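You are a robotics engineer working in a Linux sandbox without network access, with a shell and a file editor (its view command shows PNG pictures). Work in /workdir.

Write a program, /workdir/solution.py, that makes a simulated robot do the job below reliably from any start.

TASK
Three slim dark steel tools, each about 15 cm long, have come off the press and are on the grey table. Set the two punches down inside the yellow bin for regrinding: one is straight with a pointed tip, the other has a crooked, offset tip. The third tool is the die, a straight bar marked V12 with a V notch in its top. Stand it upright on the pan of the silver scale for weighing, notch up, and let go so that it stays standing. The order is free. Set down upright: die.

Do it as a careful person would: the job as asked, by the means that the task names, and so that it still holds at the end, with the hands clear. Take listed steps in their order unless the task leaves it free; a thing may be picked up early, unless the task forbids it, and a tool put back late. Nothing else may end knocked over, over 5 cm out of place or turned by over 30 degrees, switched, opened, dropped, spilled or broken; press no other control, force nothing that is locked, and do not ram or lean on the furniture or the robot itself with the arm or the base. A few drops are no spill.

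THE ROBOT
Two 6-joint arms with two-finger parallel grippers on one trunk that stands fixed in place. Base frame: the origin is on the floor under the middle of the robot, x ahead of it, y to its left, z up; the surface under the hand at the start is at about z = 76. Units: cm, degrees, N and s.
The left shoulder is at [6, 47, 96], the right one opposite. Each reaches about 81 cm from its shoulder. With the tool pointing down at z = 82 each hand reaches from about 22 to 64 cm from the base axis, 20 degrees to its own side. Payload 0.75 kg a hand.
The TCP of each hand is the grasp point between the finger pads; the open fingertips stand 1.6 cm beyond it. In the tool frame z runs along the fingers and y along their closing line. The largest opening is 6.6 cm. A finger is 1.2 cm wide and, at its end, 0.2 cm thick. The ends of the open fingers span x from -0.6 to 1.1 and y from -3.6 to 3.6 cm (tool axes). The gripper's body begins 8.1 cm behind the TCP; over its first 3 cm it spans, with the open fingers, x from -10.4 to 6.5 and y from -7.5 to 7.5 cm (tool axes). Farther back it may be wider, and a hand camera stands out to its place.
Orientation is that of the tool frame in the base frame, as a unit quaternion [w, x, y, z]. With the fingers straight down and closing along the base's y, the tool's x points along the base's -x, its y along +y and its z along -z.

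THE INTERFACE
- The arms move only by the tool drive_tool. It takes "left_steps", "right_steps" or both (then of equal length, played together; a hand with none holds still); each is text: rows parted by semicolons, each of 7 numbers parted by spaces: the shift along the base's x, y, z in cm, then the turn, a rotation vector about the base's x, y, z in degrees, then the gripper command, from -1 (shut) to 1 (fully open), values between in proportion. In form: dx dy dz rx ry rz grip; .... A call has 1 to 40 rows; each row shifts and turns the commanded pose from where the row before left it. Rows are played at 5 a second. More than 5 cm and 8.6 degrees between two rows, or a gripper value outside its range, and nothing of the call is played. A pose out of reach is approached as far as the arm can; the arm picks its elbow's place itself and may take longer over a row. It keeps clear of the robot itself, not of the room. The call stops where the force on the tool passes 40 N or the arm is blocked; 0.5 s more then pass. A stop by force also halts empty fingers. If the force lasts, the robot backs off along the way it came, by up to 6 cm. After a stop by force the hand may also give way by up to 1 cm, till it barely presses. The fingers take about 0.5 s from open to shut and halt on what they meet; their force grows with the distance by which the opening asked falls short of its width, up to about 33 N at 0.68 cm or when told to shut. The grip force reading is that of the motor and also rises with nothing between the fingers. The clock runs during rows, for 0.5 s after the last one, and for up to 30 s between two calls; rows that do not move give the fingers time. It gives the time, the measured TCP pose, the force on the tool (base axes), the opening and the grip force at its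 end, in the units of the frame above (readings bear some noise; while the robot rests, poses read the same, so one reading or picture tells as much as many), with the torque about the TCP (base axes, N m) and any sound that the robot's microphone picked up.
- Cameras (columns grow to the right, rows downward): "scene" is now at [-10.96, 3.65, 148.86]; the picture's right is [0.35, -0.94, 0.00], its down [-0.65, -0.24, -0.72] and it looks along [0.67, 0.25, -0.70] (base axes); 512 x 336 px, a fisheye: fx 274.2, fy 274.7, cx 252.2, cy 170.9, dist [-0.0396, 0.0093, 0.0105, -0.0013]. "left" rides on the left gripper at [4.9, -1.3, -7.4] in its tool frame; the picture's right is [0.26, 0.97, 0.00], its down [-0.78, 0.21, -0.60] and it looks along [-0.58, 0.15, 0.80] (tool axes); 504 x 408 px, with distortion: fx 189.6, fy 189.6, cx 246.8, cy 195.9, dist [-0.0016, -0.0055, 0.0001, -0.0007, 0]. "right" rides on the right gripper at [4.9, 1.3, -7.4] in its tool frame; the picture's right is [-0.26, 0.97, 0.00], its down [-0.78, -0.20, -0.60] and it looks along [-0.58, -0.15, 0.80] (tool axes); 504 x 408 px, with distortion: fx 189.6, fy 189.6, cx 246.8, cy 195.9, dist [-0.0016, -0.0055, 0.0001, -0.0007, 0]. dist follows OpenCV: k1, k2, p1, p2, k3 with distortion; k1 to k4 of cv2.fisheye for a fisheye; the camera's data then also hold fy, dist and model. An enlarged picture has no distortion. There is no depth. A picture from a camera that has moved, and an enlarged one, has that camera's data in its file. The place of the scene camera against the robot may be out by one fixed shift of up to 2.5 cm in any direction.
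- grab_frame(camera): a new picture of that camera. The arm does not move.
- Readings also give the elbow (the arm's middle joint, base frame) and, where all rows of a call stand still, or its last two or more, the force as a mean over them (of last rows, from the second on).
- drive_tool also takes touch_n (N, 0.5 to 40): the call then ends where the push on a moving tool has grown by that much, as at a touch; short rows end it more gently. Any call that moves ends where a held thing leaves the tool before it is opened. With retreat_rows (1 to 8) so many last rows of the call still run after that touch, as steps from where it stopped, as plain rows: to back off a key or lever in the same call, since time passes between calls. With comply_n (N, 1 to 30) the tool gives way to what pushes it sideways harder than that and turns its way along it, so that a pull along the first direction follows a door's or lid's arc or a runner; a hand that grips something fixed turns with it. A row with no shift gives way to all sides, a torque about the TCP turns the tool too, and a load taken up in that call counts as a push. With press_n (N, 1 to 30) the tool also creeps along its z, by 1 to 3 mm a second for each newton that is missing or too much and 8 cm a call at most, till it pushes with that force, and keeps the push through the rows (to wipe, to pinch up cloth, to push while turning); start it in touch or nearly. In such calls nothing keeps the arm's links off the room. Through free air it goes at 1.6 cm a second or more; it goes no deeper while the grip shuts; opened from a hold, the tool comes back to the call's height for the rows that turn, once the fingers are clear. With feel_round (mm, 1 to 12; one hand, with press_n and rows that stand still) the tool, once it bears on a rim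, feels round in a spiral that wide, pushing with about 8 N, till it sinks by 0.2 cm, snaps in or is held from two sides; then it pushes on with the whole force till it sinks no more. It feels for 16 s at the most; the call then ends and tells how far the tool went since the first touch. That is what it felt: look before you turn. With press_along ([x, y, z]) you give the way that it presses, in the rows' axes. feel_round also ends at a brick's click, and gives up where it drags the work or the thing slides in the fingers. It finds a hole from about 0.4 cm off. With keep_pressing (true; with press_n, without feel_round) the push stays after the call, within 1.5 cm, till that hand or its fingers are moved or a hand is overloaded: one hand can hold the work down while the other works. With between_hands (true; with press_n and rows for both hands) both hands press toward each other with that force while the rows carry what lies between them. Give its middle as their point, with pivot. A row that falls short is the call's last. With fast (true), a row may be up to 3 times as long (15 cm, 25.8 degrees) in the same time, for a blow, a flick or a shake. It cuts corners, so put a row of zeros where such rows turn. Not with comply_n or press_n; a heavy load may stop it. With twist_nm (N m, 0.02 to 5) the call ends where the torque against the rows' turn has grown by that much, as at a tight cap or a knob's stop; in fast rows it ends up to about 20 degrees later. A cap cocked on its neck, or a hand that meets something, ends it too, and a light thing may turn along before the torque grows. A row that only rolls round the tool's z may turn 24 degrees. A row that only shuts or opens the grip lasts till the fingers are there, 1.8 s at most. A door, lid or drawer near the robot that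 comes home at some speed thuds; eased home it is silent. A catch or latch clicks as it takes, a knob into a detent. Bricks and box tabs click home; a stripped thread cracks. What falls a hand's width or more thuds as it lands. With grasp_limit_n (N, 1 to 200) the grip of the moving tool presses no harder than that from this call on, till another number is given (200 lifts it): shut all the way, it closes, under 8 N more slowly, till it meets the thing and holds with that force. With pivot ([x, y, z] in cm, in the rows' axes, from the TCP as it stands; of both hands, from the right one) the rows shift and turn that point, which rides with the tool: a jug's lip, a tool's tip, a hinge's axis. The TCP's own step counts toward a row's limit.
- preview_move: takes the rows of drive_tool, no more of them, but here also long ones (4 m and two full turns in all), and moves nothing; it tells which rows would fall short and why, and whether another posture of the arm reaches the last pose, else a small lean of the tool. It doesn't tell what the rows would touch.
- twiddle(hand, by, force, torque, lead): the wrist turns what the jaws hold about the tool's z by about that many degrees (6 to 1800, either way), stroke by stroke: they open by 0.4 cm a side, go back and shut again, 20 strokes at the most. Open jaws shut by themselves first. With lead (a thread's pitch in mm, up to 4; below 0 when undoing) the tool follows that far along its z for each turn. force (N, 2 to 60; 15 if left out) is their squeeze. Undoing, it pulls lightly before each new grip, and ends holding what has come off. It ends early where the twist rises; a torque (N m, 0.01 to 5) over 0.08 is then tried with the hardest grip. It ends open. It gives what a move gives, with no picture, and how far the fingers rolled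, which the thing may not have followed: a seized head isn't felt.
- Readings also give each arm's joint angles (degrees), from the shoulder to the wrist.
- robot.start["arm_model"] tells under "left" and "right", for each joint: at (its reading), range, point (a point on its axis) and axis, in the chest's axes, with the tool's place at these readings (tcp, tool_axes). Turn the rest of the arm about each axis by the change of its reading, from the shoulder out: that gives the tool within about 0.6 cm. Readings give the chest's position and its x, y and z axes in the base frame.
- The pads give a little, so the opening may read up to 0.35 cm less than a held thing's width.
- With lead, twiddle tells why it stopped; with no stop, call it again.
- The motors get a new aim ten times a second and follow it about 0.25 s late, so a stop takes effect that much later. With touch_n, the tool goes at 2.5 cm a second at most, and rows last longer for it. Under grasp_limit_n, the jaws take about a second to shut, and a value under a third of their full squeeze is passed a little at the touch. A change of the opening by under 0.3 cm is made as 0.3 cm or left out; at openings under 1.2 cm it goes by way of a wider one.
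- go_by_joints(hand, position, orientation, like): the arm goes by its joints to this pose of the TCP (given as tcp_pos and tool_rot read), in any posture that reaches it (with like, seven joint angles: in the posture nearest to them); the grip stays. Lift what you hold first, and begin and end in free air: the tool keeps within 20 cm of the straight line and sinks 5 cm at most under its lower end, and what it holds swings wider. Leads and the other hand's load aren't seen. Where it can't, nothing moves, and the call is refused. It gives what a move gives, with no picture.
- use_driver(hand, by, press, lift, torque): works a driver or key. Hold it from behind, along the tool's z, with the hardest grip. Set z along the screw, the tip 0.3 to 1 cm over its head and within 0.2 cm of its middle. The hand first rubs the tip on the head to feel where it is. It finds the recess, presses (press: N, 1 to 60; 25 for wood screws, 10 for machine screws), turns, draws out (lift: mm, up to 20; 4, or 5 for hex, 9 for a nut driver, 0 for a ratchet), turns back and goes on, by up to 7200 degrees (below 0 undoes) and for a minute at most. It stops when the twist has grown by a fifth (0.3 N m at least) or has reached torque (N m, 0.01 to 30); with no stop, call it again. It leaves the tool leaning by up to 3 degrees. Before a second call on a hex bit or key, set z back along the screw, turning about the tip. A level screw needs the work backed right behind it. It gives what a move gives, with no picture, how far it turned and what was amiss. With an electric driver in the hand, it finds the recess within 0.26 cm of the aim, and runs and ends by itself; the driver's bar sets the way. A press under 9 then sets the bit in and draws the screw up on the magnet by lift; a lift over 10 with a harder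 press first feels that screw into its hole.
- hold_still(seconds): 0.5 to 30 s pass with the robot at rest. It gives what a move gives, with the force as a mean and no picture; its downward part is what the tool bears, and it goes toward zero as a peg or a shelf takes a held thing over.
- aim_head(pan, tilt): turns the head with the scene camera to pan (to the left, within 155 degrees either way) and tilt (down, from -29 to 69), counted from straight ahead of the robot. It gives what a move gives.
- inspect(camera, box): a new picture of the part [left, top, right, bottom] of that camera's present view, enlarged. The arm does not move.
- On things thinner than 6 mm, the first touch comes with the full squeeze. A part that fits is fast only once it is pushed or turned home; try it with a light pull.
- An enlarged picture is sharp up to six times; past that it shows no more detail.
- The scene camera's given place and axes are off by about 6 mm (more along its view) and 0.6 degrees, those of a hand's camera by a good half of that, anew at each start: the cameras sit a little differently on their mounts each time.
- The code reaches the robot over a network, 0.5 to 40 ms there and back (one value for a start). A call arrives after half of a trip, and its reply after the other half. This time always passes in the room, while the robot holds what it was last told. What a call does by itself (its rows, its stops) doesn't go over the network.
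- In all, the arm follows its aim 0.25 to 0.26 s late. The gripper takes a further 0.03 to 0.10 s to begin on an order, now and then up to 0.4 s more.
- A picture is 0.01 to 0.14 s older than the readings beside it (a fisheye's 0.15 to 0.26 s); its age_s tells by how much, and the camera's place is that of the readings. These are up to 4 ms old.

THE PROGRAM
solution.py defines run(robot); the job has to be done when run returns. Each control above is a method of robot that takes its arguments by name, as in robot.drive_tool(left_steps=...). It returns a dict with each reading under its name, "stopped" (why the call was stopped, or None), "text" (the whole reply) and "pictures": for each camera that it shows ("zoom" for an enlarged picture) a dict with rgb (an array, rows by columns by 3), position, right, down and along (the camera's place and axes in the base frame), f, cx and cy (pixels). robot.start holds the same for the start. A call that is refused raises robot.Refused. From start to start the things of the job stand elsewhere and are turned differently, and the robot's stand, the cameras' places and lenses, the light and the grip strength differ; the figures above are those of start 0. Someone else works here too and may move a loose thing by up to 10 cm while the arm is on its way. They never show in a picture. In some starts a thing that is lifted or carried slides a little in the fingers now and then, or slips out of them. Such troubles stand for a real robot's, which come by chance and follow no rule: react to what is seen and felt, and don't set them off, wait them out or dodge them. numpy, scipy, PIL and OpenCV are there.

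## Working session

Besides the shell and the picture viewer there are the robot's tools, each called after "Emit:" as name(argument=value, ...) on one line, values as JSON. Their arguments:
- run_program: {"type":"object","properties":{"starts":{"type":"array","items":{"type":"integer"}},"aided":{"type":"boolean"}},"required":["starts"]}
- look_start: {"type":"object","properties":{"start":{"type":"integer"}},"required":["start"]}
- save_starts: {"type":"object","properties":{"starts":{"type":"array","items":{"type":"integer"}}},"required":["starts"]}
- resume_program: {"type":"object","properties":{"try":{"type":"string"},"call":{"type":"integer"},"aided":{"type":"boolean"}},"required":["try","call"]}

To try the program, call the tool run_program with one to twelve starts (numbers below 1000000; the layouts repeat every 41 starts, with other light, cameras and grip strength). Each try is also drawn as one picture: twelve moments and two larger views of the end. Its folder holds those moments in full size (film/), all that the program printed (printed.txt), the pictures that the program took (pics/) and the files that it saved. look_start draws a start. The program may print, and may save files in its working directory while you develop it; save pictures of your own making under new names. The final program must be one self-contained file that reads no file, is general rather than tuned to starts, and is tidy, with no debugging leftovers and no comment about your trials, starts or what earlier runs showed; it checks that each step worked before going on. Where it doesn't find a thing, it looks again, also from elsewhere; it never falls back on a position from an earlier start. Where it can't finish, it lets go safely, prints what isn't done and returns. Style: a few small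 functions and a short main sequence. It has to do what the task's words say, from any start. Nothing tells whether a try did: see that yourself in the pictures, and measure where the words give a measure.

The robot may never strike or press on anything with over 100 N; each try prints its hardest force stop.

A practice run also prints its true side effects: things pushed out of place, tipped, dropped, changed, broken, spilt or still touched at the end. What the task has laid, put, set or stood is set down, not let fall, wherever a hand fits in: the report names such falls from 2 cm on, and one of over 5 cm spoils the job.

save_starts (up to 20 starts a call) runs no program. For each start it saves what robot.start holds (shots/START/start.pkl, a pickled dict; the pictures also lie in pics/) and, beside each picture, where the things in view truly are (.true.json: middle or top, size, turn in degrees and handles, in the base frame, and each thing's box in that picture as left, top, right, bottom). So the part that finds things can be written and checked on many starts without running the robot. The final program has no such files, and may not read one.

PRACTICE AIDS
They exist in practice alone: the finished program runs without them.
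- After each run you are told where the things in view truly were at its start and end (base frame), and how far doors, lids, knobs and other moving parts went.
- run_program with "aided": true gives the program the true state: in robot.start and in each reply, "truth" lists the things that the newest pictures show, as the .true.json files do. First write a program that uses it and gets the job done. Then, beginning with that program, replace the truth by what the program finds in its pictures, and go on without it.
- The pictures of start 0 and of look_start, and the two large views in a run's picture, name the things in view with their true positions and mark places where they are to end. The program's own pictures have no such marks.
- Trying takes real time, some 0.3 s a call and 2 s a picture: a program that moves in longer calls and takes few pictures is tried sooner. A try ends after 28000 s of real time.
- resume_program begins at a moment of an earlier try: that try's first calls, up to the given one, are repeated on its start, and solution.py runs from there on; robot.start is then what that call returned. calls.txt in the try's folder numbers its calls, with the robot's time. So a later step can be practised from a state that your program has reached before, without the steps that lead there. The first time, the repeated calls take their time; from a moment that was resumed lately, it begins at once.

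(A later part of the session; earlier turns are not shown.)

```bash
cd /workdir; ls; ls runs | tail -20; ls runs/025_start111; cat runs/025_start111/printed.txt | head -40 | cut -c1-250
```

```text
dev.py
devwrap.py
e1.py
e2.py
e3.py
edit.py
ev.sh
exp_common.py
lib0.py
mk.sh
mont.py
ortho.py
pics
rep.py
rr.sh
runs
shots
solution.py
src
start0
t1.py
t10.py
t11.py
t12.py
t13.py
t14.py
t15.py
t16.py
t17.py
t18.py
t19.py
t2.py
t20.py
t21.py
t22.py
t23.py
t24.py
t25.py
t26.py
t27.py
t28.py
t29.py
t3.py
t30.py
t31.py
t32.py
t33.py
t34.py
t35.py
t4.py
t5.py
t6.py
t7.py
t8.py
t9.py
t_overlay.py
tab.py
v
024_start104
024_start105
024_start94
024_start95
024_start96
024_start97
024_start98
024_start99
025_start106
025_start107
025_start108
025_start109
025_start110
025_start111
025_start112
025_start113
025_start114
025_start115
025_start116
025_start117
calls.txt
dbg.txt
film
film.png
log.pkl
looks.pkl
o027_orient.jpg
o029_orient.jpg
o031_orient.jpg
o038_look_at.jpg
o044_look_at.jpg
o059_look_at_load.jpg
o065_look_at_load.jpg
o071_look_at_load.jpg
o077_look_at_load.jpg
o096_orient.jpg
o103_look_at.jpg
o108_look_at.jpg
o114_look_at.jpg
o119_look_at.jpg
o125_look_at.jpg
o134_look_at_load.jpg
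o140_look_at_load.jpg
o145_look_at_load.jpg
o154_look_in_bin.jpg
o161_look_at.jpg
o166_look_at.jpg
o176_look_at.jpg
o182_look_at.jpg
o188_look_at.jpg
o196_look_in_bin.jpg
o212_orient.jpg
o219_look_at.jpg
o224_look_at.jpg
o230_look_at.jpg
o239_look_at_load.jpg
o247_look_at_load.jpg
o252_look_at_load.jpg
o259_look_at_load.jpg
o267_look_at_load.jpg
o272_look_at_load.jpg
o282_look_in_bin.jpg
o298_orient.jpg
pics
printed.txt
solution.py
the straight punch has been moved
the left hand does not get down
the offset punch left the fingers
the offset punch is not down in the bin
```

```bash
cd /workdir; cat src/p7_job.py
```

```text
# ---------------------------------------------------------------- the job

ATTEMPTS = 8
SAFE_LEAN, SLANT = 2.2, 40


def confirm(cell, arm, thing, limit):
    """Measures the thing anew, and makes sure that it is within that distance of where it was."""
    before = thing.pose
    if not cell.look_at(thing, arm):
        raise Trouble(f'the {thing.name} is not where it was')
    change = step_between(before, thing.pose)
    if norm(change[:3]) > limit or norm(change[3:]) > 15:
        raise Trouble(f'the {thing.name} has been moved')


def pick(cell, arm, thing, tool, opening):
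    """Closes in on the thing in stages, looking at it between them, then grips and lifts it."""
    grasp = inverse(thing.pose) @ tool
    cell.other(arm).park()
    arm.grip(opening)
    arm.travel(arm.within_reach(backed_off(tool, thing, 12)))
    for back, limit in ((4.5, 3.0), (0 if thing.stands else 1.8, 1.5)):
        confirm(cell, arm, thing, limit)
        target = backed_off(thing.pose @ grasp, thing, back)
        if not arm.follow([backed_off(target, thing, 0.3)], back / 8 + 0.5):
            raise Trouble(f'the hand was stopped on its way to the {thing.name}')
        arm.settle(target, 0.3 + back / 10)
    if not thing.stands:
        arm.feel_down(target[2, 3] - back - 0.7)
        confirm(cell, arm, thing, 2.0)
    arm.grip(0)
    if not 1 < arm.width < 4.5:
        raise Trouble(f'the fingers missed the {thing.name}')
    arm.load, arm.taken_at = thing, arm.pose
    arm.follow([stepped(arm.pose, 5.5 * UP)], 0.7)
    return arm


def let_go(arm, opening, way_out):
    """Opens the fingers and draws back. Where the thing has come to rest is left to the next look."""
    arm.load.pose = None
    arm.grip(opening)
    arm.follow([way_out], 1.0)


def above(arm, tool):
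    return arm.within_reach(pose([*tool[:2, 3], TRAVEL_HEIGHT], turn_of(tool)))


def take_punch(cell, punch):
    """Picks the punch up with the arm and the grasp that can lay it lowest in the bin."""
    tools = grasps(punch)
    toward_long_part = (unit(punch.middle - tools[:, :3, 3]) * tools[:, :3, 2]).sum(1)
    options = [(cost, arm, tool) for arm in cell.arms for cost, tool in
               zip(grasp_cost(cell, arm, punch, tools, LYING_OPENING) + 5 * excess(0.45, toward_long_part), tools)]
    options = [option for option in sorted(options, key=lambda option: option[0]) if option[0] < HOPELESS]
    if not options:
        punch.pose = None
        raise Trouble(f'no hand can get at the {punch.name}')
    best = np.inf, None, None
    for cost, arm, tool in options[:16]:
        if cost + 4.5 < best[0]:
            total = cost + plan_laying(cell, arm, punch, inverse(tool) @ punch.pose)[0]
            best = min(best, (total, arm, tool), key=lambda option: option[0])
    return pick(cell, best[1], punch, best[2], LYING_OPENING)


def lay_in_bin(cell, arm):
    """Lowers the punch till its long end lies on the bin's floor, and on as far as the hand fits; then lets go."""
    punch = arm.load
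    tool = plan_laying(cell, arm, punch, arm.held)[1]
    arm.travel(above(arm, tool))
    cell.look_at_load(arm)
    _, tool, touch, _ = plan_laying(cell, arm, punch, arm.held, near=tool, freedom=0.8)
    arm.travel(stepped(touch, 3.5 * UP))
    arm.settle(stepped(touch, 3 * UP), 0.5)
    cell.look_at_load(arm)
    _, tool, touch, eased = plan_laying(cell, arm, punch, arm.held, near=tool, freedom=0.25)
    arm.follow([touch, tool], 0.4)
    punch.pose = arm.pose @ eased
    cell.look_at_load(arm)
    corners, atop_other_punch = apply(inverse(cell.bin.pose), punch.corners), BIN_FLOOR + 2 * HALF_THICK
    if corners[:, 2].min() > atop_other_punch + 0.9 or (abs(corners[:, :2]) > BIN_HALF + 0.5).any():
        raise Trouble(f'the {punch.name} is not down in the bin')
    let_go(arm, RELEASE_OPENING, stepped(arm.pose, 4 * UP))
    arm.travel(above(arm, arm.pose))


def punch_in_bin(cell, punch):
    """Looks down into the bin, again if its floor is not all in view; tells if it holds more steel than before."""
    before, arm = len(cell.covered), cell.left
    cell.other(arm).park()
    arm.grip(WIDE_OPEN)
    for _ in range(3):
        arm.travel(arm.within_reach(plan_bin_view(cell, arm)))
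        if cell.look_in_bin(arm) > 0.97:
            break
    return (len(cell.covered) - before) * SPOT ** 2 > 6


def slant(held):
    """The angle between the fingers and the long axis of a held die."""
    return np.degrees(np.arctan2(-held[..., 0, 0], -held[..., 2, 0]))


def take_die(cell, die):
    """Picks the die up by its top, so that the right hand can stand it on the pan."""
    arm, tools = cell.right, grasps(die)
    costs, holds = grasp_cost(cell, arm, die, tools, WIDE_OPEN), inverse(tools) @ die.pose
    if costs.min() > HOPELESS:
        die.pose = None
        raise Trouble('no hand can get at the die')
    if die.stands:
        costs += 0.7 * abs(holds[:, 1, 1]) + [plan_standing(arm, held, cell.pan)[0] for held in holds]
        return pick(cell, arm, die, tools[costs.argmin()], WIDE_OPEN)
    pick(cell, arm, die, tools[np.argmin(costs + 0.03 * abs(slant(holds) - 90))], WIDE_OPEN)
    cell.look_at_load(arm)
    return arm


def swing_plumb(cell, arm):
    """Eases the grip over the table till the die hangs in the fingers as if it had been taken standing."""
    pitch = SLANT
    for _ in range(4):
        if abs(slant(arm.held) - SLANT) < 15:
            return
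        hanging = swung(arm.held, pitch - slant(arm.held))
        arm.travel(plan_standing(arm, hanging, cell.pan + (-26, -10, 2.5))[1])
        for limit in (9, 200):
            arm.drive(np.zeros((8, 6)), grasp_limit_n=limit)
        arm.load.pose = arm.pose @ hanging
        cell.look_at_load(arm)
        pitch = np.clip(pitch + SLANT - slant(arm.held), 10, 65)


def carry_to_pan(cell, arm, helper):
    """Holds the die over the pan, and brings the free hand's camera to where it sees both from the side."""
    target = stepped(plan_standing(arm, arm.held, cell.pan)[1], 5 * UP)
    arm.travel(target, target[2, 3])
    toward = unit((cell.pan - helper.shoulder) * (1, 1, 0))
    helper.grip(WIDE_OPEN)
    helper.travel(tool_pose(cell.pan - 25 * toward + 24 * UP, bearing(toward), 40))
    cell.orient(helper)


def stand_on_pan(cell, arm):
    """Lowers the die step by step, righting it by sight, and lets go once it stands plumb on its foot."""
    die, helper = arm.load, cell.other(arm)
    swing_plumb(cell, arm)
    carry_to_pan(cell, arm, helper)
    for step in range(12):
        if cell.look_at_load(arm, helper) < 0.7 * SEEN:
            raise Trouble('the die is not seen in the fingers')
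        gap, lean = die.corners[:, 2].min() - cell.pan[2], np.degrees(np.arccos(min(die.pose[2, 0], 1)))
        down, righting = gap < 0.3 + 0.1 * excess(step, 4), unit(np.cross(die.pose[:3, 0], UP)) * lean
        if lean > 12 or abs(die.middle - cell.pan)[:2].max() > 5.5:
            swing_plumb(cell, arm)
            carry_to_pan(cell, arm, helper)
        elif down and lean < SAFE_LEAN:
            arm.follow([stepped(arm.pose, -max(gap + 0.1, 0) * UP)], 0.2)
            return let_go(arm, WIDE_OPEN, arm.pose @ pose([0, 0, -11]))
        elif gap < 0.3:
            foot = apply(die.pose, [-7.5, 0, 0])
            arm.follow([stepped(pose(foot, righting) @ pose(-foot) @ arm.pose, -0.1 * UP)], 0.2)
        else:
            # Turning about the wrist spares shoulder and elbow, whose friction swallows any small step back.
            wrist = arm.wrist(arm.pose) + arm.shoulder
            turn = pose(wrist, righting) @ pose(-wrist)
            wanted = gap - min(3, gap / 2 + 0.6) if lean < SAFE_LEAN or step > 2 else max(gap - 3, min(gap, 1.2))
            sink = apply(turn, die.corners)[:, 2].min() - cell.pan[2] - wanted
            arm.follow([stepped(turn @ arm.pose, -0.4 * sink * UP), stepped(turn @ arm.pose, -sink * UP)], 0.3)
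    raise Trouble('the die does not come plumb')


def die_on_pan(cell, die):
    """Tells if the cameras show the die standing on the pan."""
    return cell.seek(die) and die.stands and abs(die.middle - cell.pan)[:2].max() < 7


def put_back(arm):
    """Sets the held thing down, where it was taken if the arm gets there."""
    with suppress(Trouble):
        arm.travel(stepped(arm.taken_at, 4 * UP))
    if arm.load:
        arm.follow([stepped(arm.pose, (TABLE - 1 - arm.load.corners[:, 2].min()) * UP)], 0.2, touch_n=12)
        let_go(arm, WIDE_OPEN, arm.pose @ pose([0, 0, -11]))


def see_through(cell, thing, take, put, is_done):
    """Takes and puts the thing till a look shows it in its place; one that is lost is sought again."""
    for attempt in range(ATTEMPTS + 2):
        holder = next((arm for arm in cell.arms if arm.load is thing), None)
        try:
            if thing.pose is None and is_done(cell, thing):
                return True
            if attempt >= ATTEMPTS:
                if holder:
                    put_back(holder)
            elif thing.pose is not None or cell.seek(thing):
                put(cell, holder or take(cell, thing))
            else:
                print(f'the {thing.name} is nowhere to be seen')
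                break
        except Trouble as trouble:
            print(trouble)
    return False


def look_round(cell):
    """Finds bin and scale, sets the cameras right by them, and finds the tools."""
    cell.back_away()
    cell.survey(*cell.landmarks)
    for landmark in cell.landmarks:
        if landmark.pose is None and not cell.scout(landmark):
            raise Trouble(f'the {landmark.name} is nowhere to be seen')
    cell.survey(cell.die, *cell.punches)


def run(robot):
    cell = Cell(robot)
    done = dict.fromkeys([cell.die, *cell.punches], False)
    try:
        look_round(cell)
        see_through(cell, cell.die, take_die, stand_on_pan, die_on_pan)
        for punch in cell.punches:
            done[punch] = see_through(cell, punch, take_punch, lay_in_bin, punch_in_bin)
        cell.die.pose = None  # It has to be standing still at the end, so it is looked at anew.
        done[cell.die] = see_through(cell, cell.die, take_die, stand_on_pan, die_on_pan)
        cell.back_away()
    except Trouble as trouble:
        print(trouble)
    for thing in done:
        if not done[thing]:
            print(f'Not done: the {thing.name} is not seen in its place.')
```

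```bash
cd /workdir; cat src/p4_arm.py; cat src/p5_cell.py
```

```text
# ---------------------------------------------------------------- the arms

DOWN = pose(turn=[0, 180, 0])
ARM_LENGTH, EASY_REACH, HAND_LENGTH = 60.6, 54.5, 20.0
WIDE_OPEN, LYING_OPENING, RELEASE_OPENING = 6.6, 5.4, 3.6
TRAVEL_HEIGHT = TABLE + 25
FINGER = np.array([(x, y, z) for x, thickness, z in [(-.6, .3, 1.6), (1.1, .3, 1.6), (2.9, 2.2, -3.2), (2.9, 2.2, -4.5),
                                                     (-2.3, 2.4, -5), (2.2, 3, -8.1), (-2.3, 3, -8.1)]
                   for y in (0, thickness)])
PAD = np.array([0.25, 0, 0.7])


class Trouble(Exception):
    """A step did not work; the job goes on with a new look."""


def tool_pose(at, heading, pitch=0.0, roll=0.0):
    """Fingers down with the camera looking toward `heading`, then pointed that way by `pitch` and rolled."""
    angles = np.stack(np.broadcast_arrays(heading, np.negative(pitch), roll), -1)
    return pose(at, Rotation.from_euler('ZYX', angles, degrees=True)) @ DOWN


def swung(held, angle):
    """A held thing's pose in the tool frame, once it has turned between the pads."""
    return pose(PAD, np.multiply.outer(angle, [0, 1, 0])) @ pose(-PAD) @ held


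class Arm:
    """One arm. `pose` is where its tool truly is: the reading, put right by what the cameras last showed."""

    doubt = (0.6, 0.6, 0.6, 2.0, 2.0, 2.0)

    def __init__(self, robot, side):
        self.robot, self.side, self.sign = robot, side, 1 if side == 'left' else -1
        self.shoulder = np.add(robot.start['chest position'], robot.start['arm_model'][side]['point'][1])
        self.reply, self.error, self.bias = robot.start, np.eye(4), np.zeros(3)
        self.opening, self.load, self.taken_at, self.picture = WIDE_OPEN, None, None, None
        self.expected = self.read
        self.mount = inverse(self.read) @ camera_pose(robot.start['pictures'][side])

    @property
    def read(self):
        return pose(self.reply[self.side + '_tcp_pos'],
                    Rotation.from_quat(np.roll(self.reply[self.side + '_tool_rot'], -1)))

    @property
    def pose(self):
        return self.read @ self.error

    @pose.setter
    def pose(self, frame):
        self.error = inverse(self.read) @ frame

    @property
    def width(self):
        return self.reply[self.side + '_grip_width']

    @property
    def held(self):
        return inverse(self.pose) @ self.load.pose

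    def hand_parts(self, width):
        """The hand as convex parts in the tool frame: two fingers, rail, body and the two camera housings."""
        finger = FINGER + (0, width / 2, 0)
        return [finger, finger * (1, -1, 1), box((-2.6, 2.6), (-7.5, 7.5), (-10.6, -8.1)),
                box((-3, 3), (-3, 3), (-23, -10)), box((3.9, 6.3), (0, -2.5 * self.sign), (-9, -6.5)),
                box((-10.4, -5.5), (-2.3, 2.3), (-14, -9.3))]

    def parts(self):
        """Hand and links as convex parts in the base frame."""
        joint = box(*[(-3.5, 3.5)] * 3)
        shoulder, elbow, wrist = self.shoulder, self.reply[self.side + '_elbow'], self.wrist(self.pose) + self.shoulder
        links = [np.vstack([joint + a, joint + b]) for a, b in ((shoulder, elbow), (elbow, wrist))]
        return [apply(self.pose, part) for part in self.hand_parts(self.width)] + links

    def wrist(self, tools):
        return tools[..., :3, 3] - HAND_LENGTH * tools[..., :3, 2] - self.shoulder

    def against_forearm(self, tools):
        """The tools' turn in the forearm's axes: z along it, x to its underside."""
        wrist = self.wrist(tools)
        steep = np.arccos(unit(wrist)[..., 2]) + np.arccos(np.minimum(norm(wrist) / ARM_LENGTH, 1))
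        forearm = Rotation.from_euler('ZY', np.stack([bearing(wrist), np.degrees(steep)], -1), degrees=True)
        return forearm.inv() * turn_of(tools)

    def strain(self, tools):
        """How near a tool pose comes to the arm's full stretch, its joint limits or a straight wrist."""
        distance = norm(self.wrist(tools))
        roll, bend, spin = abs(self.against_forearm(tools).as_euler('ZYZ', degrees=True)).T
        return (excess(distance, EASY_REACH) ** 2 / 2 + excess(22, distance) + excess(30, bend) ** 2 / 100
                + (excess(bend, 115) + excess(roll, 120) + excess(spin, 160)) / 4)

    def within_reach(self, tool, reach=EASY_REACH):
        """The pose, leaned out or in as far as needed to keep the elbow bent and the wrist from flipping over."""
        leans = np.outer(sorted(np.arange(-45, 60, 0.25), key=abs), unit(np.cross(tool[:3, 3] - self.shoulder, UP)))
        leaned = pose(tool[:3, 3], Rotation.from_rotvec(leans, degrees=True) * turn_of(tool))
        down, aside, _ = self.against_forearm(leaned).apply(UP).T
        stretched = excess(norm(self.wrist(leaned)), reach + 1e-6)
        return leaned[np.argmin(stretched + 20 * excess(0.25, np.maximum(down, abs(aside))))]

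    def polar(self, tool):
        """Bearing and distance from the shoulder, height, and the tool's heading off that bearing, pitch and roll."""
        out = tool[:3, 3] - self.shoulder
        heading, dip, roll = turn_of(tool @ DOWN).as_euler('ZYX', degrees=True)
        spin = (heading - bearing(out) + 180) % 360 - 180
        return np.array([bearing(out), norm(out[:2]), tool[2, 3], spin, -dip, roll])

    def from_polar(self, azimuth, distance, height, spin, pitch, roll):
        at = apply(pose([*self.shoulder[:2], height], azimuth * UP), [distance, 0, 0])
        return tool_pose(at, azimuth + spin, pitch, roll)

    def drive(self, steps, **options):
        """Plays the steps and tells if they all ran; a held thing rides along."""
        grip = 2 * self.opening / WIDE_OPEN - 1
        held = self.held if self.load else None
        for first in range(0, len(steps), 40):
            rows = ';'.join(' '.join(f'{value:.4f}' for value in (*step, grip)) for step in steps[first:first + 40])
            try:
                self.reply = self.robot.drive_tool(**{self.side + '_steps': rows}, **options)
            except self.robot.Refused as refusal:
                raise Trouble(f'a move was refused: {refusal}') from refusal
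            self.picture, self.bias = None, turn_of(self.error).as_rotvec(degrees=True)
            if self.load:
                self.load.pose = self.pose @ held
                if self.width < HALF_THICK:
                    lost, self.load, lost.pose = self.load, None, None
                    raise Trouble(f'the {lost.name} left the fingers')
            if self.reply['stopped']:
                return False
        return True

    def follow(self, path, speed, **options):
        """Moves through the tool poses at `speed` cm a row. Steps count from the reading, so sag stays made up for."""
        steps = []
        for start, end in zip([self.pose, *path], path):
            step = step_between(start, end)
            count = int(max(norm(step[:3]) / speed, norm(step[3:]) / min(3 * speed, 8))) + 1
            steps += [step / count] * count
        return self.drive(steps, **options)

    def settle(self, target, slack=0.3):
        """Takes up what the soft joints lag behind."""
        for _ in range(4):
            miss = step_between(self.pose, target)
            near = norm(miss[:3]) < slack and norm(miss[3:]) < 5 * slack
            if near or not self.follow([stepped(self.pose, 0.8 * miss)], 0.5):
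                break

    def feel_down(self, height):
        """Lowers the tool to that height or to a touch near it; a stop higher up comes from friction."""
        for touch in (8, 14, 20):
            self.follow([stepped(self.pose, (height - self.pose[2, 3]) * UP)], 0.15, touch_n=touch)
            if self.read[2, 3] < height + 1.45:
                return
        raise Trouble(f'the {self.side} hand does not get down')

    def sweep(self, stops, speed):
        """Moves through the polar stops, round the shoulder."""
        reach = max(EASY_REACH, norm(self.wrist(self.from_polar(*stops[-1]))))
        path = []
        for start, end in zip([self.polar(self.pose), *stops], stops):
            change = abs(end - start)
            count = int(1.2 * max(norm(change[:3]) / speed, (change[0] + norm(change[3:])) / min(3 * speed, 8))) + 1
            path += [self.within_reach(self.from_polar(*at), reach) for at in np.linspace(start, end, count + 1)[1:]]
        return self.follow(path, 1.3 * speed)

    def travel(self, target, height=TRAVEL_HEIGHT):
        """Up, round at the lesser reach, and down to the target. Friction alone can stop a move, so it tries again."""
        for speed in np.array([1, 0.5, 0.3]) * (2 if self.load else 3.5):
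            start, end = self.polar(self.pose), self.polar(target)
            inner, outer = sorted((start, end), key=lambda stop: stop[1])
            corner = np.r_[outer[0], inner[1:]]
            over = [np.r_[stop[:2], max(stop[2], height), stop[3:]] for stop in (start, corner, end)]
            near = norm(step_between(self.pose, target)[:2]) < 3 and abs(end - start)[3:].max() < 20
            if self.sweep([end] if near else [*over, end], speed) and norm(step_between(self.pose, target)[:3]) < 6:
                return
        raise Trouble(f'the {self.side} arm was stopped on its way')

    def grip(self, opening):
        """Opens or shuts the fingers on the spot."""
        self.opening, self.load = opening, None
        if not any(self.drive(np.zeros((3, 6))) for _ in range(3)):
            raise Trouble(f'the {self.side} fingers were stopped')

    def park(self, aside=47, heading=0):
        """Waits on its own side, that far from the middle."""
        home = tool_pose([30, aside * self.sign, TABLE + 30], -heading * self.sign)
        if norm(step_between(self.pose, home)[:3]) > 5:
            self.travel(home)


# ---------------------------------------------------------------- finding things

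RESTING = (2, 2, 0.01, 0.01, 0.01, 6)
LOOSE = (1.5, 1.5, 1.5, 8, 8, 8)
SEEN = 0.55
SPOT = 0.5
TILES = [(x, y, TABLE) for x in (34, 58) for y in (-36, -12, 12, 36)]


class Thing(Body):
    """`stances` are the ways it can rest; `holds` are points between parallel flanks, in its own frame."""

    def __init__(self, name, shape, stances, holds=()):
        super().__init__(None, RESTING, shape)
        self.name, self.stances, self.holds = name, stances, np.array(holds, float)

    @property
    def corners(self):
        return apply(self.pose, self.shape.corners)

    @property
    def middle(self):
        return apply(self.pose, self.shape.corners.mean(0))

    @property
    def stands(self):
        return self.pose is not None and self.pose[2, 0] > 0.9


def spun(frame, most=180, step=5):
    """The pose turned about the vertical, step by step up to `most` degrees either way."""
    return [stepped(frame, [0, 0, 0, 0, 0, yaw]) for yaw in range(-most, most + 1, step)]


def candidates(thing, searches, half, cell, ground=None):
    """The trials worth fitting, best first, from sliding the start poses of each (view, starts) over the table."""
    found = [(score, guess, [view]) for view, starts in searches
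             for score, guess in search(view, thing.shape, starts, half, cell) if score > 0
             if not ground or abs(apply(guess, thing.shape.corners)[:, 2].min() - ground(guess[:3, 3])[2]) < 1.5]
    found.sort(key=lambda each: -each[0])
    return [(guess, views) for score, guess, views in found if score >= 0.8 * found[0][0]]


class Cell:
    """The robot, its cameras and what they have shown."""

    def __init__(self, robot):
        self.robot = robot
        self.arms = self.left, self.right = Arm(robot, 'left'), Arm(robot, 'right')
        self.landmarks = self.bin, self.scale = Thing('bin', BIN, [np.eye(4)]), Thing('scale', SCALE, [np.eye(4)])
        self.die = Thing('die', DIE, DIE_STANCES, [(5, 0, 0)])
        self.punches = [Thing('straight punch', STRAIGHT, STRAIGHT_STANCES, [(3.2, 0, 0), (-3.7, 0, 0)]),
                        Thing('offset punch', OFFSET, OFFSET_STANCES, [(3.3, 1, 0), (-3.7, -0.5, 0)])]
        self.covered = np.zeros((0, 3))
        robot.aim_head(pan=0, tilt=46)
        self.head_as_read = camera_pose(robot.grab_frame(camera='scene')['pictures']['scene'])
        self.head = Body(self.head_as_read, (1.2, 1.2, 1.2, 0.5, 0.5, 0.5))

    @property
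    def pan(self):
        """The middle of the scale's pan."""
        return self.scale.pose[:3, 3] + (1.8, 0, PAN_HEIGHT)

    def other(self, arm):
        return self.left if arm is self.right else self.right

    def others(self, thing):
        """The other things whose places are known."""
        everything = *self.landmarks, self.die, *self.punches
        return [other for other in everything if other is not thing and other.pose is not None]

    def zoom(self, points=None, arm=None):
        """An enlarged picture that holds the points, or all the view, from that hand or else the scene camera."""
        camera = arm.side if arm else 'scene'
        lens = self.robot.start['pictures'][camera]
        size = np.array(lens['rgb'].shape[1::-1])
        frame = [0, 0, *size]
        if points is not None:
            local = apply(inverse(arm.pose @ arm.mount if arm else self.head.pose), points)
            angle = np.arctan2(norm(local[:, :2]), local[:, 2])
            pixels = unit(local[:, :2]) * lens['f'] * (np.tan(angle) if arm else angle)[:, None]
            half = np.clip(np.ptp(pixels, axis=0).max() / 2 + 10, 43, 160)
            middle = np.clip((pixels.min(0) + pixels.max(0)) / 2 + (lens['cx'], lens['cy']), half, size - half)
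            frame = [*(middle - half), *(middle + half)]
        return self.robot.inspect(camera=camera, box=[int(side) for side in frame])['pictures']['zoom']

    def scene_view(self, thing, picture=None):
        """The scene camera's view of the thing, from that picture or a new one."""
        self.head.expected = pose(self.head.pose[:3, 3], turn_of(self.head_as_read))
        view = View(picture or self.zoom(thing.corners), self.head, self.head_as_read)
        return self.masked(view, thing, self.left.parts() + self.right.parts())

    def hand_view(self, thing, arm):
        """The hand camera's view of the thing; its picture is kept till the arm moves."""
        if arm.picture is None:
            arm.picture = self.zoom(arm=arm)
        arm.expected = arm.read @ pose(turn=0.8 * arm.bias)
        return self.masked(View(arm.picture, arm, arm.read), thing, arm.parts()[:3] + self.other(arm).parts())

    def masked(self, view, thing, parts):
        """Marks where those parts of the robot, and things in front, hide the thing."""
        eye = view.camera[:3, 3]
        for part in parts:
            if (apply(inverse(view.camera), part)[:, 2] > 1).any():
                outline = cv2.convexHull(np.float32(view.pixels(part)), returnPoints=False).ravel()
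                view.paint(view.hidden, part[outline], 1)
        for other in self.others(thing):
            if other not in self.landmarks and (thing.pose is None or thing in self.landmarks):
                hides = np.ones(len(other.shape.faces), bool)
            elif thing.pose is not None:
                near, far = apply(inverse(other.pose), [eye, thing.middle])[:, None] - other.shape.middles
                hides = (near * other.shape.normals).sum(1) * (far * other.shape.normals).sum(1) < 0
            else:
                continue
            for face in compress(other.shape.faces, hides):
                view.paint(view.hidden, apply(other.pose, face), 1)
        view.hidden = cv2.dilate(view.hidden, cv2.getStructuringElement(cv2.MORPH_ELLIPSE, (11, 11)))
        return view

    def track(self, landmark):
        """Measures bin or scale with the scene camera, also if it has been moved; gives the sights of it."""
        known = landmark.pose
        sights = best_fit(landmark, [(known, [self.scene_view(landmark)])], 8)
        if match(sights) < SEEN:
            wide = self.scene_view(landmark, self.zoom(landmark.middle + box((-22, 22), (-22, 22), (0,))))
            trials = candidates(landmark, [(wide, spun(known, 60))], 12, 1.0)
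            moved = best_fit(landmark, trials or [(known, [wide])], 12)
            if match(moved) > SEEN:
                return moved
            landmark.pose = landmark.expected = known
        return sights

    def orient(self, *arms):
        """Finds by bin and scale how the cameras truly stand; gives the sights that show this."""
        landmarks = [landmark for landmark in self.landmarks if landmark.pose is not None]
        sights = [sight for landmark in landmarks for sight in self.track(landmark)]
        if landmarks:
            for arm in arms:
                from_hand = [(self.hand_view(landmark, arm), landmark) for landmark in landmarks]
                align(arm, from_hand)
                sights += from_hand
            fit(sights, 8)
        return sights

    def ground(self, place):
        """The spot on which a thing at that place rests: on the table, on the scale or across the bin's rim."""
        for landmark, half, height in ((self.scale, SCALE_HALF, PAN_HEIGHT), (self.bin, BIN_HALF, BIN_HEIGHT)):
            if landmark.pose is not None and (abs(apply(inverse(landmark.pose), place)[:2]) < half).all():
                return np.r_[place[:2], TABLE + height]
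        return np.r_[place[:2], TABLE]

    def places(self):
        """Spots round which to search, so that table, scale and bin are covered."""
        return TILES + [self.ground(other.pose[:3, 3]) for other in self.landmarks if other.pose is not None]

    def search_for(self, thing, places, arms=()):
        """Searches round each (view, place) for the thing, stance by stance; a second camera checks what is found."""
        thing.pose, thing.doubt, most = None, RESTING, 20 if thing is self.scale else 180
        support, best = self.orient(*arms), (SEEN, None)
        for stance in thing.stances:
            searches = [(view, spun(pose(place) @ stance, most)) for view, place in places]
            trials = candidates(thing, searches, 13, 1.0 if thing in self.landmarks else 0.6, self.ground)
            for thing.pose, views in trials if arms else ():
                nearer = min(arms, key=lambda arm: norm(arm.pose[:3, 3] - thing.middle))
                views.append(self.scene_view(thing) if views[0].carrier is nearer else self.hand_view(thing, nearer))
            if not trials:
                continue
            sights = best_fit(thing, trials, 10, support)
            if thing.stands:
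                views = [view for view, _ in sights]
                sights = best_fit(thing, [(guess, views) for guess in spun(thing.pose, 80, 20)], 10, support)
            best = max(best, (max(match(sights), match(sights[:1]) - 0.1), thing.pose), key=lambda each: each[0])
            if best[0] > SEEN + 0.08:
                break
        thing.pose = thing.expected = best[1]
        return thing.pose is not None

    def survey(self, *things):
        """Looks everything over with the scene camera; a thing that it misses is left without a pose."""
        shots = [(self.zoom(place + box((-19, 19), (-19, 19), (0, 6))), place) for place in self.places()]
        for thing in things:
            thing.pose = None
            places = [(self.scene_view(thing, picture), place) for picture, place in shots]
            self.search_for(thing, places, () if thing in self.landmarks else self.arms)

    def scout(self, thing):
        """Seeks the thing with the hands' cameras, over one place after the other; tells if it is found."""
        for place in sorted(self.places(), key=lambda place: place[1]):
            arm = self.left if place[1] > 0 else self.right
            self.other(arm).park()
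            azimuth, distance, *_ = arm.polar(pose(place))
            height = max(TRAVEL_HEIGHT, place[2] + 20)
            arm.travel(arm.within_reach(arm.from_polar(azimuth, max(distance - 12, 26), height, 0, 10, 0)))
            if self.search_for(thing, [(self.hand_view(thing, arm), place)], [arm]):
                break
        arm.park()
        return thing.pose is not None

    def seek(self, thing):
        """Looks for a thing whose place is not known, first from afar; tells if it is found."""
        self.back_away()
        self.survey(thing)
        return thing.pose is not None or self.scout(thing)

    def back_away(self):
        """Brings the empty hands to where they are clear of everything and their cameras overlook the table."""
        for arm in (self.right, self.left):
            if arm.opening < RELEASE_OPENING:
                arm.grip(RELEASE_OPENING)
            arm.park(aside=25, heading=45)

    def look_at(self, thing, arm):
        """Measures a resting thing with the hand's camera, also if it has been moved; tells if it was seen."""
        support, known, half, enough = self.orient(arm), thing.pose, 11, SEEN - 0.05
        from_afar = best_fit(thing, [(known, [self.scene_view(thing)])], 8)
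        if match(from_afar) > SEEN:
            support, known, half, enough = support + from_afar, thing.pose, 3, SEEN - 0.17
        view = self.hand_view(thing, arm)
        trials = [(known, [view])] + candidates(thing, [(view, spun(known, 60))], half, 0.4)
        if match(best_fit(thing, trials, 14, support)) < enough:
            thing.pose = None
        return thing.pose is not None

    def look_at_load(self, arm, *helpers):
        """Measures how the held thing sits; it may have slid or swung between the fingers."""
        thing, held = arm.load, arm.held
        for helper in helpers:
            helper.picture = self.zoom(np.r_[self.scale.corners, thing.corners], helper)
        support = self.orient(arm, *helpers)
        thing.pose, thing.doubt = arm.pose @ held, LOOSE
        views = [self.hand_view(thing, each) for each in (arm, *helpers)] + [self.scene_view(thing)]
        swings = [arm.pose @ swung(held, angle) for angle in sorted(range(-60, 61, 12), key=abs)]
        slides = [thing.pose @ pose([shift, 0, 0]) for shift in (-2.4, -1.2, 1.2, 2.4)]
        sights = best_fit(thing, [(guess, views) for guess in swings + slides], 16)
        fit(sights + support, 12)
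        return match(sights)

    def look_in_bin(self, arm):
        """Notes which spots of the bin's floor are covered by steel; gives the share of the floor that it saw."""
        self.orient(arm)
        view = self.hand_view(self.bin, arm)
        spots = box(*(np.arange(1 - half, half - 0.9, SPOT) for half in BIN_HALF), (BIN_FLOOR + HALF_THICK,))
        pixels = view.pixels(apply(self.bin.pose, spots))[None]
        red, green, blue = sample(view.rgb, pixels)[0].T
        shown = sample(view.hidden, pixels, 1, cv2.INTER_NEAREST)[0] == 0
        yellow = red - blue
        self.covered = spots[shown & (yellow < 0.35 * np.median(yellow[shown]))]
        return shown.mean()
```

```bash
cd /workdir; cat src/p6_plans.py; cat ev.sh; cat devwrap.py
```

```text
# ---------------------------------------------------------------- choosing poses

HOPELESS = 25


def blocks(cell, but=None):
    """What stands on the table, as (frame, x range, y range, top)."""
    (x, y), rim, scale = BIN_HALF, TABLE + BIN_HEIGHT, pose(cell.scale.pose[:3, 3])
    front = x - .4, x
    walls = [((-x, x), (y - .4, y), rim), ((-x, x), (-y, .4 - y), rim), ((-x, 1 - x), (-y, y), rim),
             (front, (y - 1.2, y), rim), (front, (-y, 1.2 - y), rim), (front, (-y, y), TABLE + BIN_FRONT)]
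    found = [(cell.bin.pose, *wall) for wall in walls]
    control_panel, height_gauge = ((-13, 12), (-50, -15), TABLE + 11), ((-2, 14), (20, 34), TABLE + 20)
    found += [(scale, *control_panel), (scale, *height_gauge)]
    if cell.die is not but and cell.die.stands:
        found += [(pose(cell.die.pose[:3, 3]), (-2.5, 2.5), (-2.5, 2.5), cell.die.pose[2, 3] + 7.5)]
    return found


def clearance(points, obstacles):
    """For each set of points, the least distance to the obstacles."""
    gaps = []
    for frame, xs, ys, top in obstacles:
        x, y, _ = np.moveaxis(apply(inverse(frame), points), -1, 0)
        outside = np.maximum(xs[0] - x, x - xs[1]), np.maximum(ys[0] - y, y - ys[1]), points[..., 2] - top
        gaps.append(np.sqrt(sum(np.maximum(side, 0) ** 2 for side in outside).min(-1)))
    return np.min(gaps, 0)


@cache
def hand_points(arm, width):
    """Points on the hand's skin, about a centimetre apart."""
    points = []
    for part in arm.hand_parts(width):
        for a, b in part[ConvexHull(part).simplices[:, [[0, 1], [1, 2], [2, 0]]].reshape(-1, 2)]:
            points += list(np.linspace(a, b, int(norm(b - a) / 1.2) + 2))
    points = np.array([point for point in points if point[2] > -15])
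    return points[np.unique(np.round(points), axis=0, return_index=True)[1]]


def backed_off(tools, thing, distance):
    """The way to a standing thing is along the fingers, to a lying one from above."""
    return tools @ pose([0, 0, -distance]) if thing.stands else pose(distance * UP) @ tools


def grasp_cost(cell, arm, thing, tools, opening):
    """Strain and crowding of each grasp and of the way to it, and how far it is from square to the flanks."""
    squareness = abs(tools[:, :3, 1] @ thing.pose[:3, 1:3]).max(1)
    cost, points = 100 * (1 - squareness), hand_points(arm, opening)
    for back in (0, 2.5, 5):
        moved = backed_off(tools, thing, back)
        gap = clearance(apply(moved, points), blocks(cell, thing))
        cost = cost + 0.7 * arm.strain(moved) + 4 * excess(1.5, gap) + HOPELESS * (gap < 0.3)
    return cost


def grasps(thing):
    """Grasps across the tool at each hold, from above or aslant, with the fingers off the ground."""
    flanks = [side * axis for axis in thing.pose[:3, 1:3].T if abs(axis[2]) < 0.6 for side in (1, -1)]
    slants = list(product((28, 35, 40, 45), (0,)) if thing.stands else product(range(-36, 46, 9), (0, -12, 12)))
    tools = []
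    for spot, across, (pitch, roll) in product(apply(thing.pose, thing.holds), flanks, slants):
        tool = tool_pose(spot, bearing(across) - 90, 0, np.degrees(np.arcsin(across[2])) + roll)
        tool = tool @ pose(turn=[0, -pitch, 0])
        lift = excess(thing.corners[:, 2].min() + 0.1 + 0.02 * abs(roll), apply(tool, FINGER)[:, 2].min())
        tools.append(stepped(tool, lift * UP))
    return np.array(tools)


def plan_standing(arm, held, place):
    """The cost and the tool pose that stand the die at about that place, for a hand that holds it so."""
    shifts = box((-3, -1.5, 0), (-1.5, 0, 1.5), (0,))
    stands = np.array([stand for shift in shifts for stand in spun(pose(place + shift) @ UPRIGHT, step=10)])
    tools = stands @ inverse(held)
    costs = arm.strain(tools) + 0.1 * norm(stands[:, :2, 3] - place[:2]) + 0.02 * norm(arm.wrist(tools))
    return costs.min(), tools[costs.argmin()]


def plan_bin_view(cell, arm):
    """The tool pose from which the hand's camera has the bin's floor across its picture, above the fingers."""
    yaws = np.arange(0, 360, 10)
    tools = cell.bin.pose @ pose(35 * UP, np.outer(yaws, UP)) @ pose(turn=[150, 0, 0]) @ inverse(arm.mount)
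    return tools[np.argmin(arm.strain(tools) + 6 * abs(np.sin(np.radians(yaws))))]


def cheapest(cost_of, seed, spread):
    """The cheapest choice near the seed, by ever finer random trials."""
    random = np.random.default_rng(0)
    choices = seed + spread * random.standard_normal((300, len(seed)))
    for shrink in np.geomspace(0.7, 0.05, 12):
        best = choices[np.argsort(cost_of(choices))[:10]]
        choices = np.r_[best, best.repeat(12, 0) + shrink * spread * random.standard_normal((120, len(seed)))]
    return best[0]


def judge_laying(cell, arm, punch, held, choices):
    """Cost, tool pose and hold for each (x, y, heading, pitch, roll, turn between the pads, gap above the floor)."""
    x, y, heading, pitch, roll, eased, gap = choices.T
    tools, holds = tool_pose(np.c_[x, y, 0 * x], heading, pitch, roll), swung(held, np.sign(held[0, 3]) * abs(eased))
    tools[:, 2, 3] = TABLE + BIN_FLOOR + abs(gap) - apply(tools @ holds, punch.shape.corners)[..., 2].min(1)
    laid, long_end = tools @ holds, -7.7 * np.sign(inverse(held)[0, 3])
    corners = apply(laid, punch.shape.corners)
    low, high = apply(laid, [(long_end, 0, 0), (-long_end, 0, 0)]).swapaxes(0, 1)
    lying = low + 2 * abs(long_end) * unit((high - low) * (1, 1, 0))
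    across = abs(apply(inverse(cell.bin.pose), np.concatenate([corners, lying[:, None]], 1))[..., :2])
    to_walls = clearance(apply(tools, hand_points(arm, RELEASE_OPENING)), blocks(cell))
    to_steel = norm(corners[:, :, None, :2] - apply(cell.bin.pose, cell.covered[::6])[:, :2]).min((1, 2), initial=3)
    cost = laid[:, 2, 3] - TABLE + 2 * abs(gap) + 0.01 * abs(eased) + 0.02 * abs(roll) + arm.strain(tools)
    cost += 5 * excess(across, BIN_HALF - 2).max(1).sum(1) + 8 * excess(1.4, to_walls) + 0.5 * excess(3, to_steel)
    return cost + 3 * excess(TABLE + 2.5, tools[:, 2, 3]), tools, holds


def plan_laying(cell, arm, punch, held, near=None, freedom=1.0):
    """The cost and the tool pose that lay the punch lowest in the bin, one end on its floor, with the hand clear.

    The third result is the tool pose at which that end first touches; from there on the punch turns in the fingers,
    and the fourth is how it then sits in them.
    """
    if near is None:
        seeds = [np.r_[cell.bin.pose[:2, 3], bearing(way * cell.bin.pose[:3, 0]), np.zeros(4)] for way in (1, -1)]
    else:
        azimuth, _, _, spin, pitch, roll = arm.polar(near)
        seeds = [np.r_[near[:2, 3], azimuth + spin, pitch, roll, 0, 0]]
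    judge, spread = partial(judge_laying, cell, arm, punch, held), np.r_[freedom * np.array([3, 3, 15, 12, 10]), 10, 1]
    outcomes = judge(np.array([cheapest(lambda choices: judge(choices)[0], seed, spread) for seed in seeds]))
    cost, tool, eased = min(zip(*outcomes), key=lambda outcome: outcome[0])
    laid, hanging = (apply(tool @ hold, punch.shape.corners) for hold in (eased, held))
    return cost, tool, stepped(tool, (laid - hanging)[hanging[:, 2].argmin()]), eased
#!/bin/bash
# ev.sh run [from to] : event lines of a run's dbg.txt
grep -v '  orient' runs/$1/dbg.txt | grep -v '^\[.*\]     [lr] ' | awk -v a=${2:-0} -v b=${3:-99999} '{n=substr($0,2)+0} n>=a&&n<=b' | sed 's/ [0-9.]*s$//; s/  */ /g' | cut -c1-${W:-190}


import pickle as _pickle, time as _time, traceback as _tb, os as _os
_D={'looks':[],'truth':{},'n':0,'k':0,'t':0}
_out=open('dbg.txt','w')
def _p(*a): print('[%3d %5.1f]'%(_D['n'],_D['t']),*a,file=_out,flush=True)
_print=print
_N={'bin':'parts bin','die':'bending die','scale':'parts scale pan'}
# test harness: opens the fingers in the middle of a carry. key = rounded true bin place -> {thing: (phase, row)}
_DROPS={}
def _drop(k):
    plan=_D.get('drop')
    if not plan: return k
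    h='left' if 'left_steps' in k else 'right'; rows=[r.split() for r in k[h+'_steps'].split(';')]
    if plan[0]>=len(rows): plan[0]-=len(rows); return k
    n=plan[0]; _D['drop']=None; _p('DROP on purpose')
    rows=rows[:n]+[rows[n][:6]+['1']]+[['0']*6+['1']]*2+[['0']*6+['-1']]*5
    return dict(k,**{h+'_steps':';'.join(' '.join(r) for r in rows[-40:])})
class _Log:
    def __init__(s,robot): s._r=robot; s._L=[('start',{},robot.start)]; s.start=robot.start; s.Refused=robot.Refused
    def __getattr__(s,name):
        f=getattr(s._r,name)
        def call(**k):
            if name=='drive_tool': k=_drop(k)
            o=f(**k); _D['n']+=1; _D['t']=o.get('time_s',_D['t'])
            for t in o.get('truth') or []: _D['truth'][t['name']]=t
            c=dict(o); c['pictures']={n:dict(p,rgb=cv2.imencode('.png',p['rgb'])[1]) for n,p in (o.get('pictures') or {}).items()}
            s._L.append((name,k,c))
            if name=='drive_tool':
                h='left' if 'left_steps' in k else 'right'; rows=np.array([r.split() for r in k[h+'_steps'].split(';')],float)
                _p('   ',h[0],len(rows),'d',np.round(rows[:,:6].sum(0),1),'at',np.round(o[h+'_tcp_pos'],1),'q',np.round(o[h+'_joint angles'])[[3,4,5,6]],'F',np.round(o[h+'_ft_force']),'w',o[h+'_grip_width'],o[h+'_grip_force'],('STOP '+o['stopped'][:90]) if o['stopped'] else '',[l for l in o['text'].split('\n') if 'sound' in l or 'heard' in l] or '')
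            return o
        return call
def _show(sights,tag):
    ims={}
    for view,t in sights:
        if t.pose is None: continue
        key=(round(view.f,2),tuple(np.round(view.mount[:3,2],4)),id(view.carrier))
        if key not in ims:
            im=np.clip(view.rgb[...,::-1]*1.7,0,255).astype(np.uint8); im[view.hidden>0,2]=80; ims[key]=im
        P,N,off,cl=edge_offsets(view,t,4.)
        for q,o,c in zip(view.pixels(P),off,cl): cv2.circle(ims[key],tuple(np.int32(q*16)),16,(0,255,0) if c>.4 and abs(o)<1.5 else (0,0,255),-1,cv2.LINE_AA,4)
    M=np.zeros((512,512*len(ims),3),np.uint8)
    for i,im in enumerate(ims.values()): M[:im.shape[0],512*i:512*i+im.shape[1]]=im
    if ims: cv2.imwrite('o%03d_%s.jpg'%(_D['n'],tag),M,[1,88])
def _desc(t):
    if t.pose is None: return t.name+' none'
    T=_D['truth'].get(_N.get(t.name,t.name),{}); c=T.get('centre') or T.get('top')
    s='%s at %s az %.0f lean %.1f low %.2f'%(t.name,np.round(t.pose[:3,3],1),bearing(t.pose[:3,1 if t.stands else 0]),np.degrees(np.arccos(min(1,abs(t.pose[2,0])))),t.corners[:,2].min())
    if t.stands: s+=' ax %s'%np.round(np.degrees(t.pose[:2,0]),1)
    return s+' | TRUE %s yaw %s tilt %s low %s'%(c,T.get('yaw'),T.get('tilt'),(T.get('foot_top_z') or [0])[0])
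_fit,_best=fit,best_fit
def fit(sights,reach,bodies=None):
    _fit(sights,reach,bodies); _D['sights']=sights
def best_fit(thing,trials,reach,support=None):
    S=_best(thing,trials,reach,support); _D['score']=match(S); _D['trials']=trials; return S
def _wrap(name):
    f=getattr(Cell,name)
    def g(self,*a):
        if name.startswith('look') : _D['looks'].append(dict(name=name,args=[getattr(x,'side',None) or x.name for x in a],first=_D['n']+1,head=self.head.pose,things={t.name:(t.pose,t.doubt) for t in (*self.landmarks,self.die,*self.punches)},arms={x.side:({k:v for k,v in x.reply.items() if k!='pictures'},x.error,x.bias,x.load and x.load.name,x.opening) for x in self.arms}))
        t0=_time.process_time(); r=f(self,*a)
        if name.startswith('look'): _D['looks'][-1].update(last=_D['n'],truth=dict(_D['truth']))
        pass; arms=[x for x in a if isinstance(x,Arm)]; things=[x for x in a if isinstance(x,Thing)] or [arms[0].load if name=='look_at_load' else self.bin]
        S=_D.get('sights',[]); t=things[0]
        if name=='orient':
            _p('  orient',' '.join('%.2f'%match([s]) for s in S),'head',np.round(step_between(self.head_as_read,self.head.pose),1),*[np.round(step_between(x.read,x.pose),1) for x in arms])
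            if len(arms)==2 and not arms[0].load and not arms[1].load: _show(S,name)
            return r
        if name=='search_for':
            _p(name,r,'%.2f'%_D['score'],_desc(t),'%.1fs'%(_time.process_time()-t0)); return r
        if name=='look_in_bin':
            _p(name,len(self.covered)/4,'shown %.2f'%r); v=self.hand_view(self.bin,arms[0]); im=np.clip(v.rgb[...,::-1]*1.4,0,255).astype(np.uint8)
            for q in v.pixels(apply(self.bin.pose,self.covered)): cv2.circle(im,tuple(np.int32(q)),0,(0,0,255),-1)
            cv2.imwrite('o%03d_%s.jpg'%(_D['n'],name),im); return r
        _p(name,r if not isinstance(r,float) else '%.2f'%r,'%.2f'%_D['score'],[round(float(match([s])),2) for s in S if s[1] is t and t.pose is not None],_desc(t),*[np.round(step_between(x.read,x.pose),1) for x in arms],'%.1fs'%(_time.process_time()-t0))
        _show([s for s in S if s[1] is t]+[s for s in S if s[0].carrier is not self.head and s[1] is not t],name)
        return r
    setattr(Cell,name,g)
for _n in ('orient','search_for','look_at','look_at_load','look_in_bin'): _wrap(_n)
def _trace(name):
    f=globals()[name]
    def g(*a,**k):
        _p('>>',name,*[getattr(x,'side',None) or getattr(x,'name','') for x in a])
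        if name in ('lay_in_bin','stand_on_pan') and _DROPS.get(a[1].load.name): _D['drop']=[_DROPS[a[1].load.name].pop(0)]
        try: return f(*a,**k)
        except Trouble as e: _p('!! TROUBLE',e); raise
    globals()[name]=g
for _n in ('pick','lay_in_bin','stand_on_pan','carry_to_pan','let_go','put_back','punch_in_bin','die_on_pan','swing_plumb','rake'):
    if _n in globals(): _trace(_n)
_run=run
def run(robot):
    L=_Log(robot)
    np.set_printoptions(precision=2,suppress=True,linewidth=170)
    _r=np.random.default_rng(int(abs(robot.start['left_tcp_pos'][0])*1e4+robot.start['pictures']['scene']['f']*100))
    for _name,(_lo,_hi) in globals().get('_TEST',{}).items(): _DROPS[_name]=[int(_r.integers(_lo,_hi))]
    _p('drops',_DROPS)
    try: _run(L)
    finally: _p('cpu',_time.process_time()); _pickle.dump(L._L,open('log.pkl','wb')); _pickle.dump(_D['looks'],open('looks.pkl','wb'))
```

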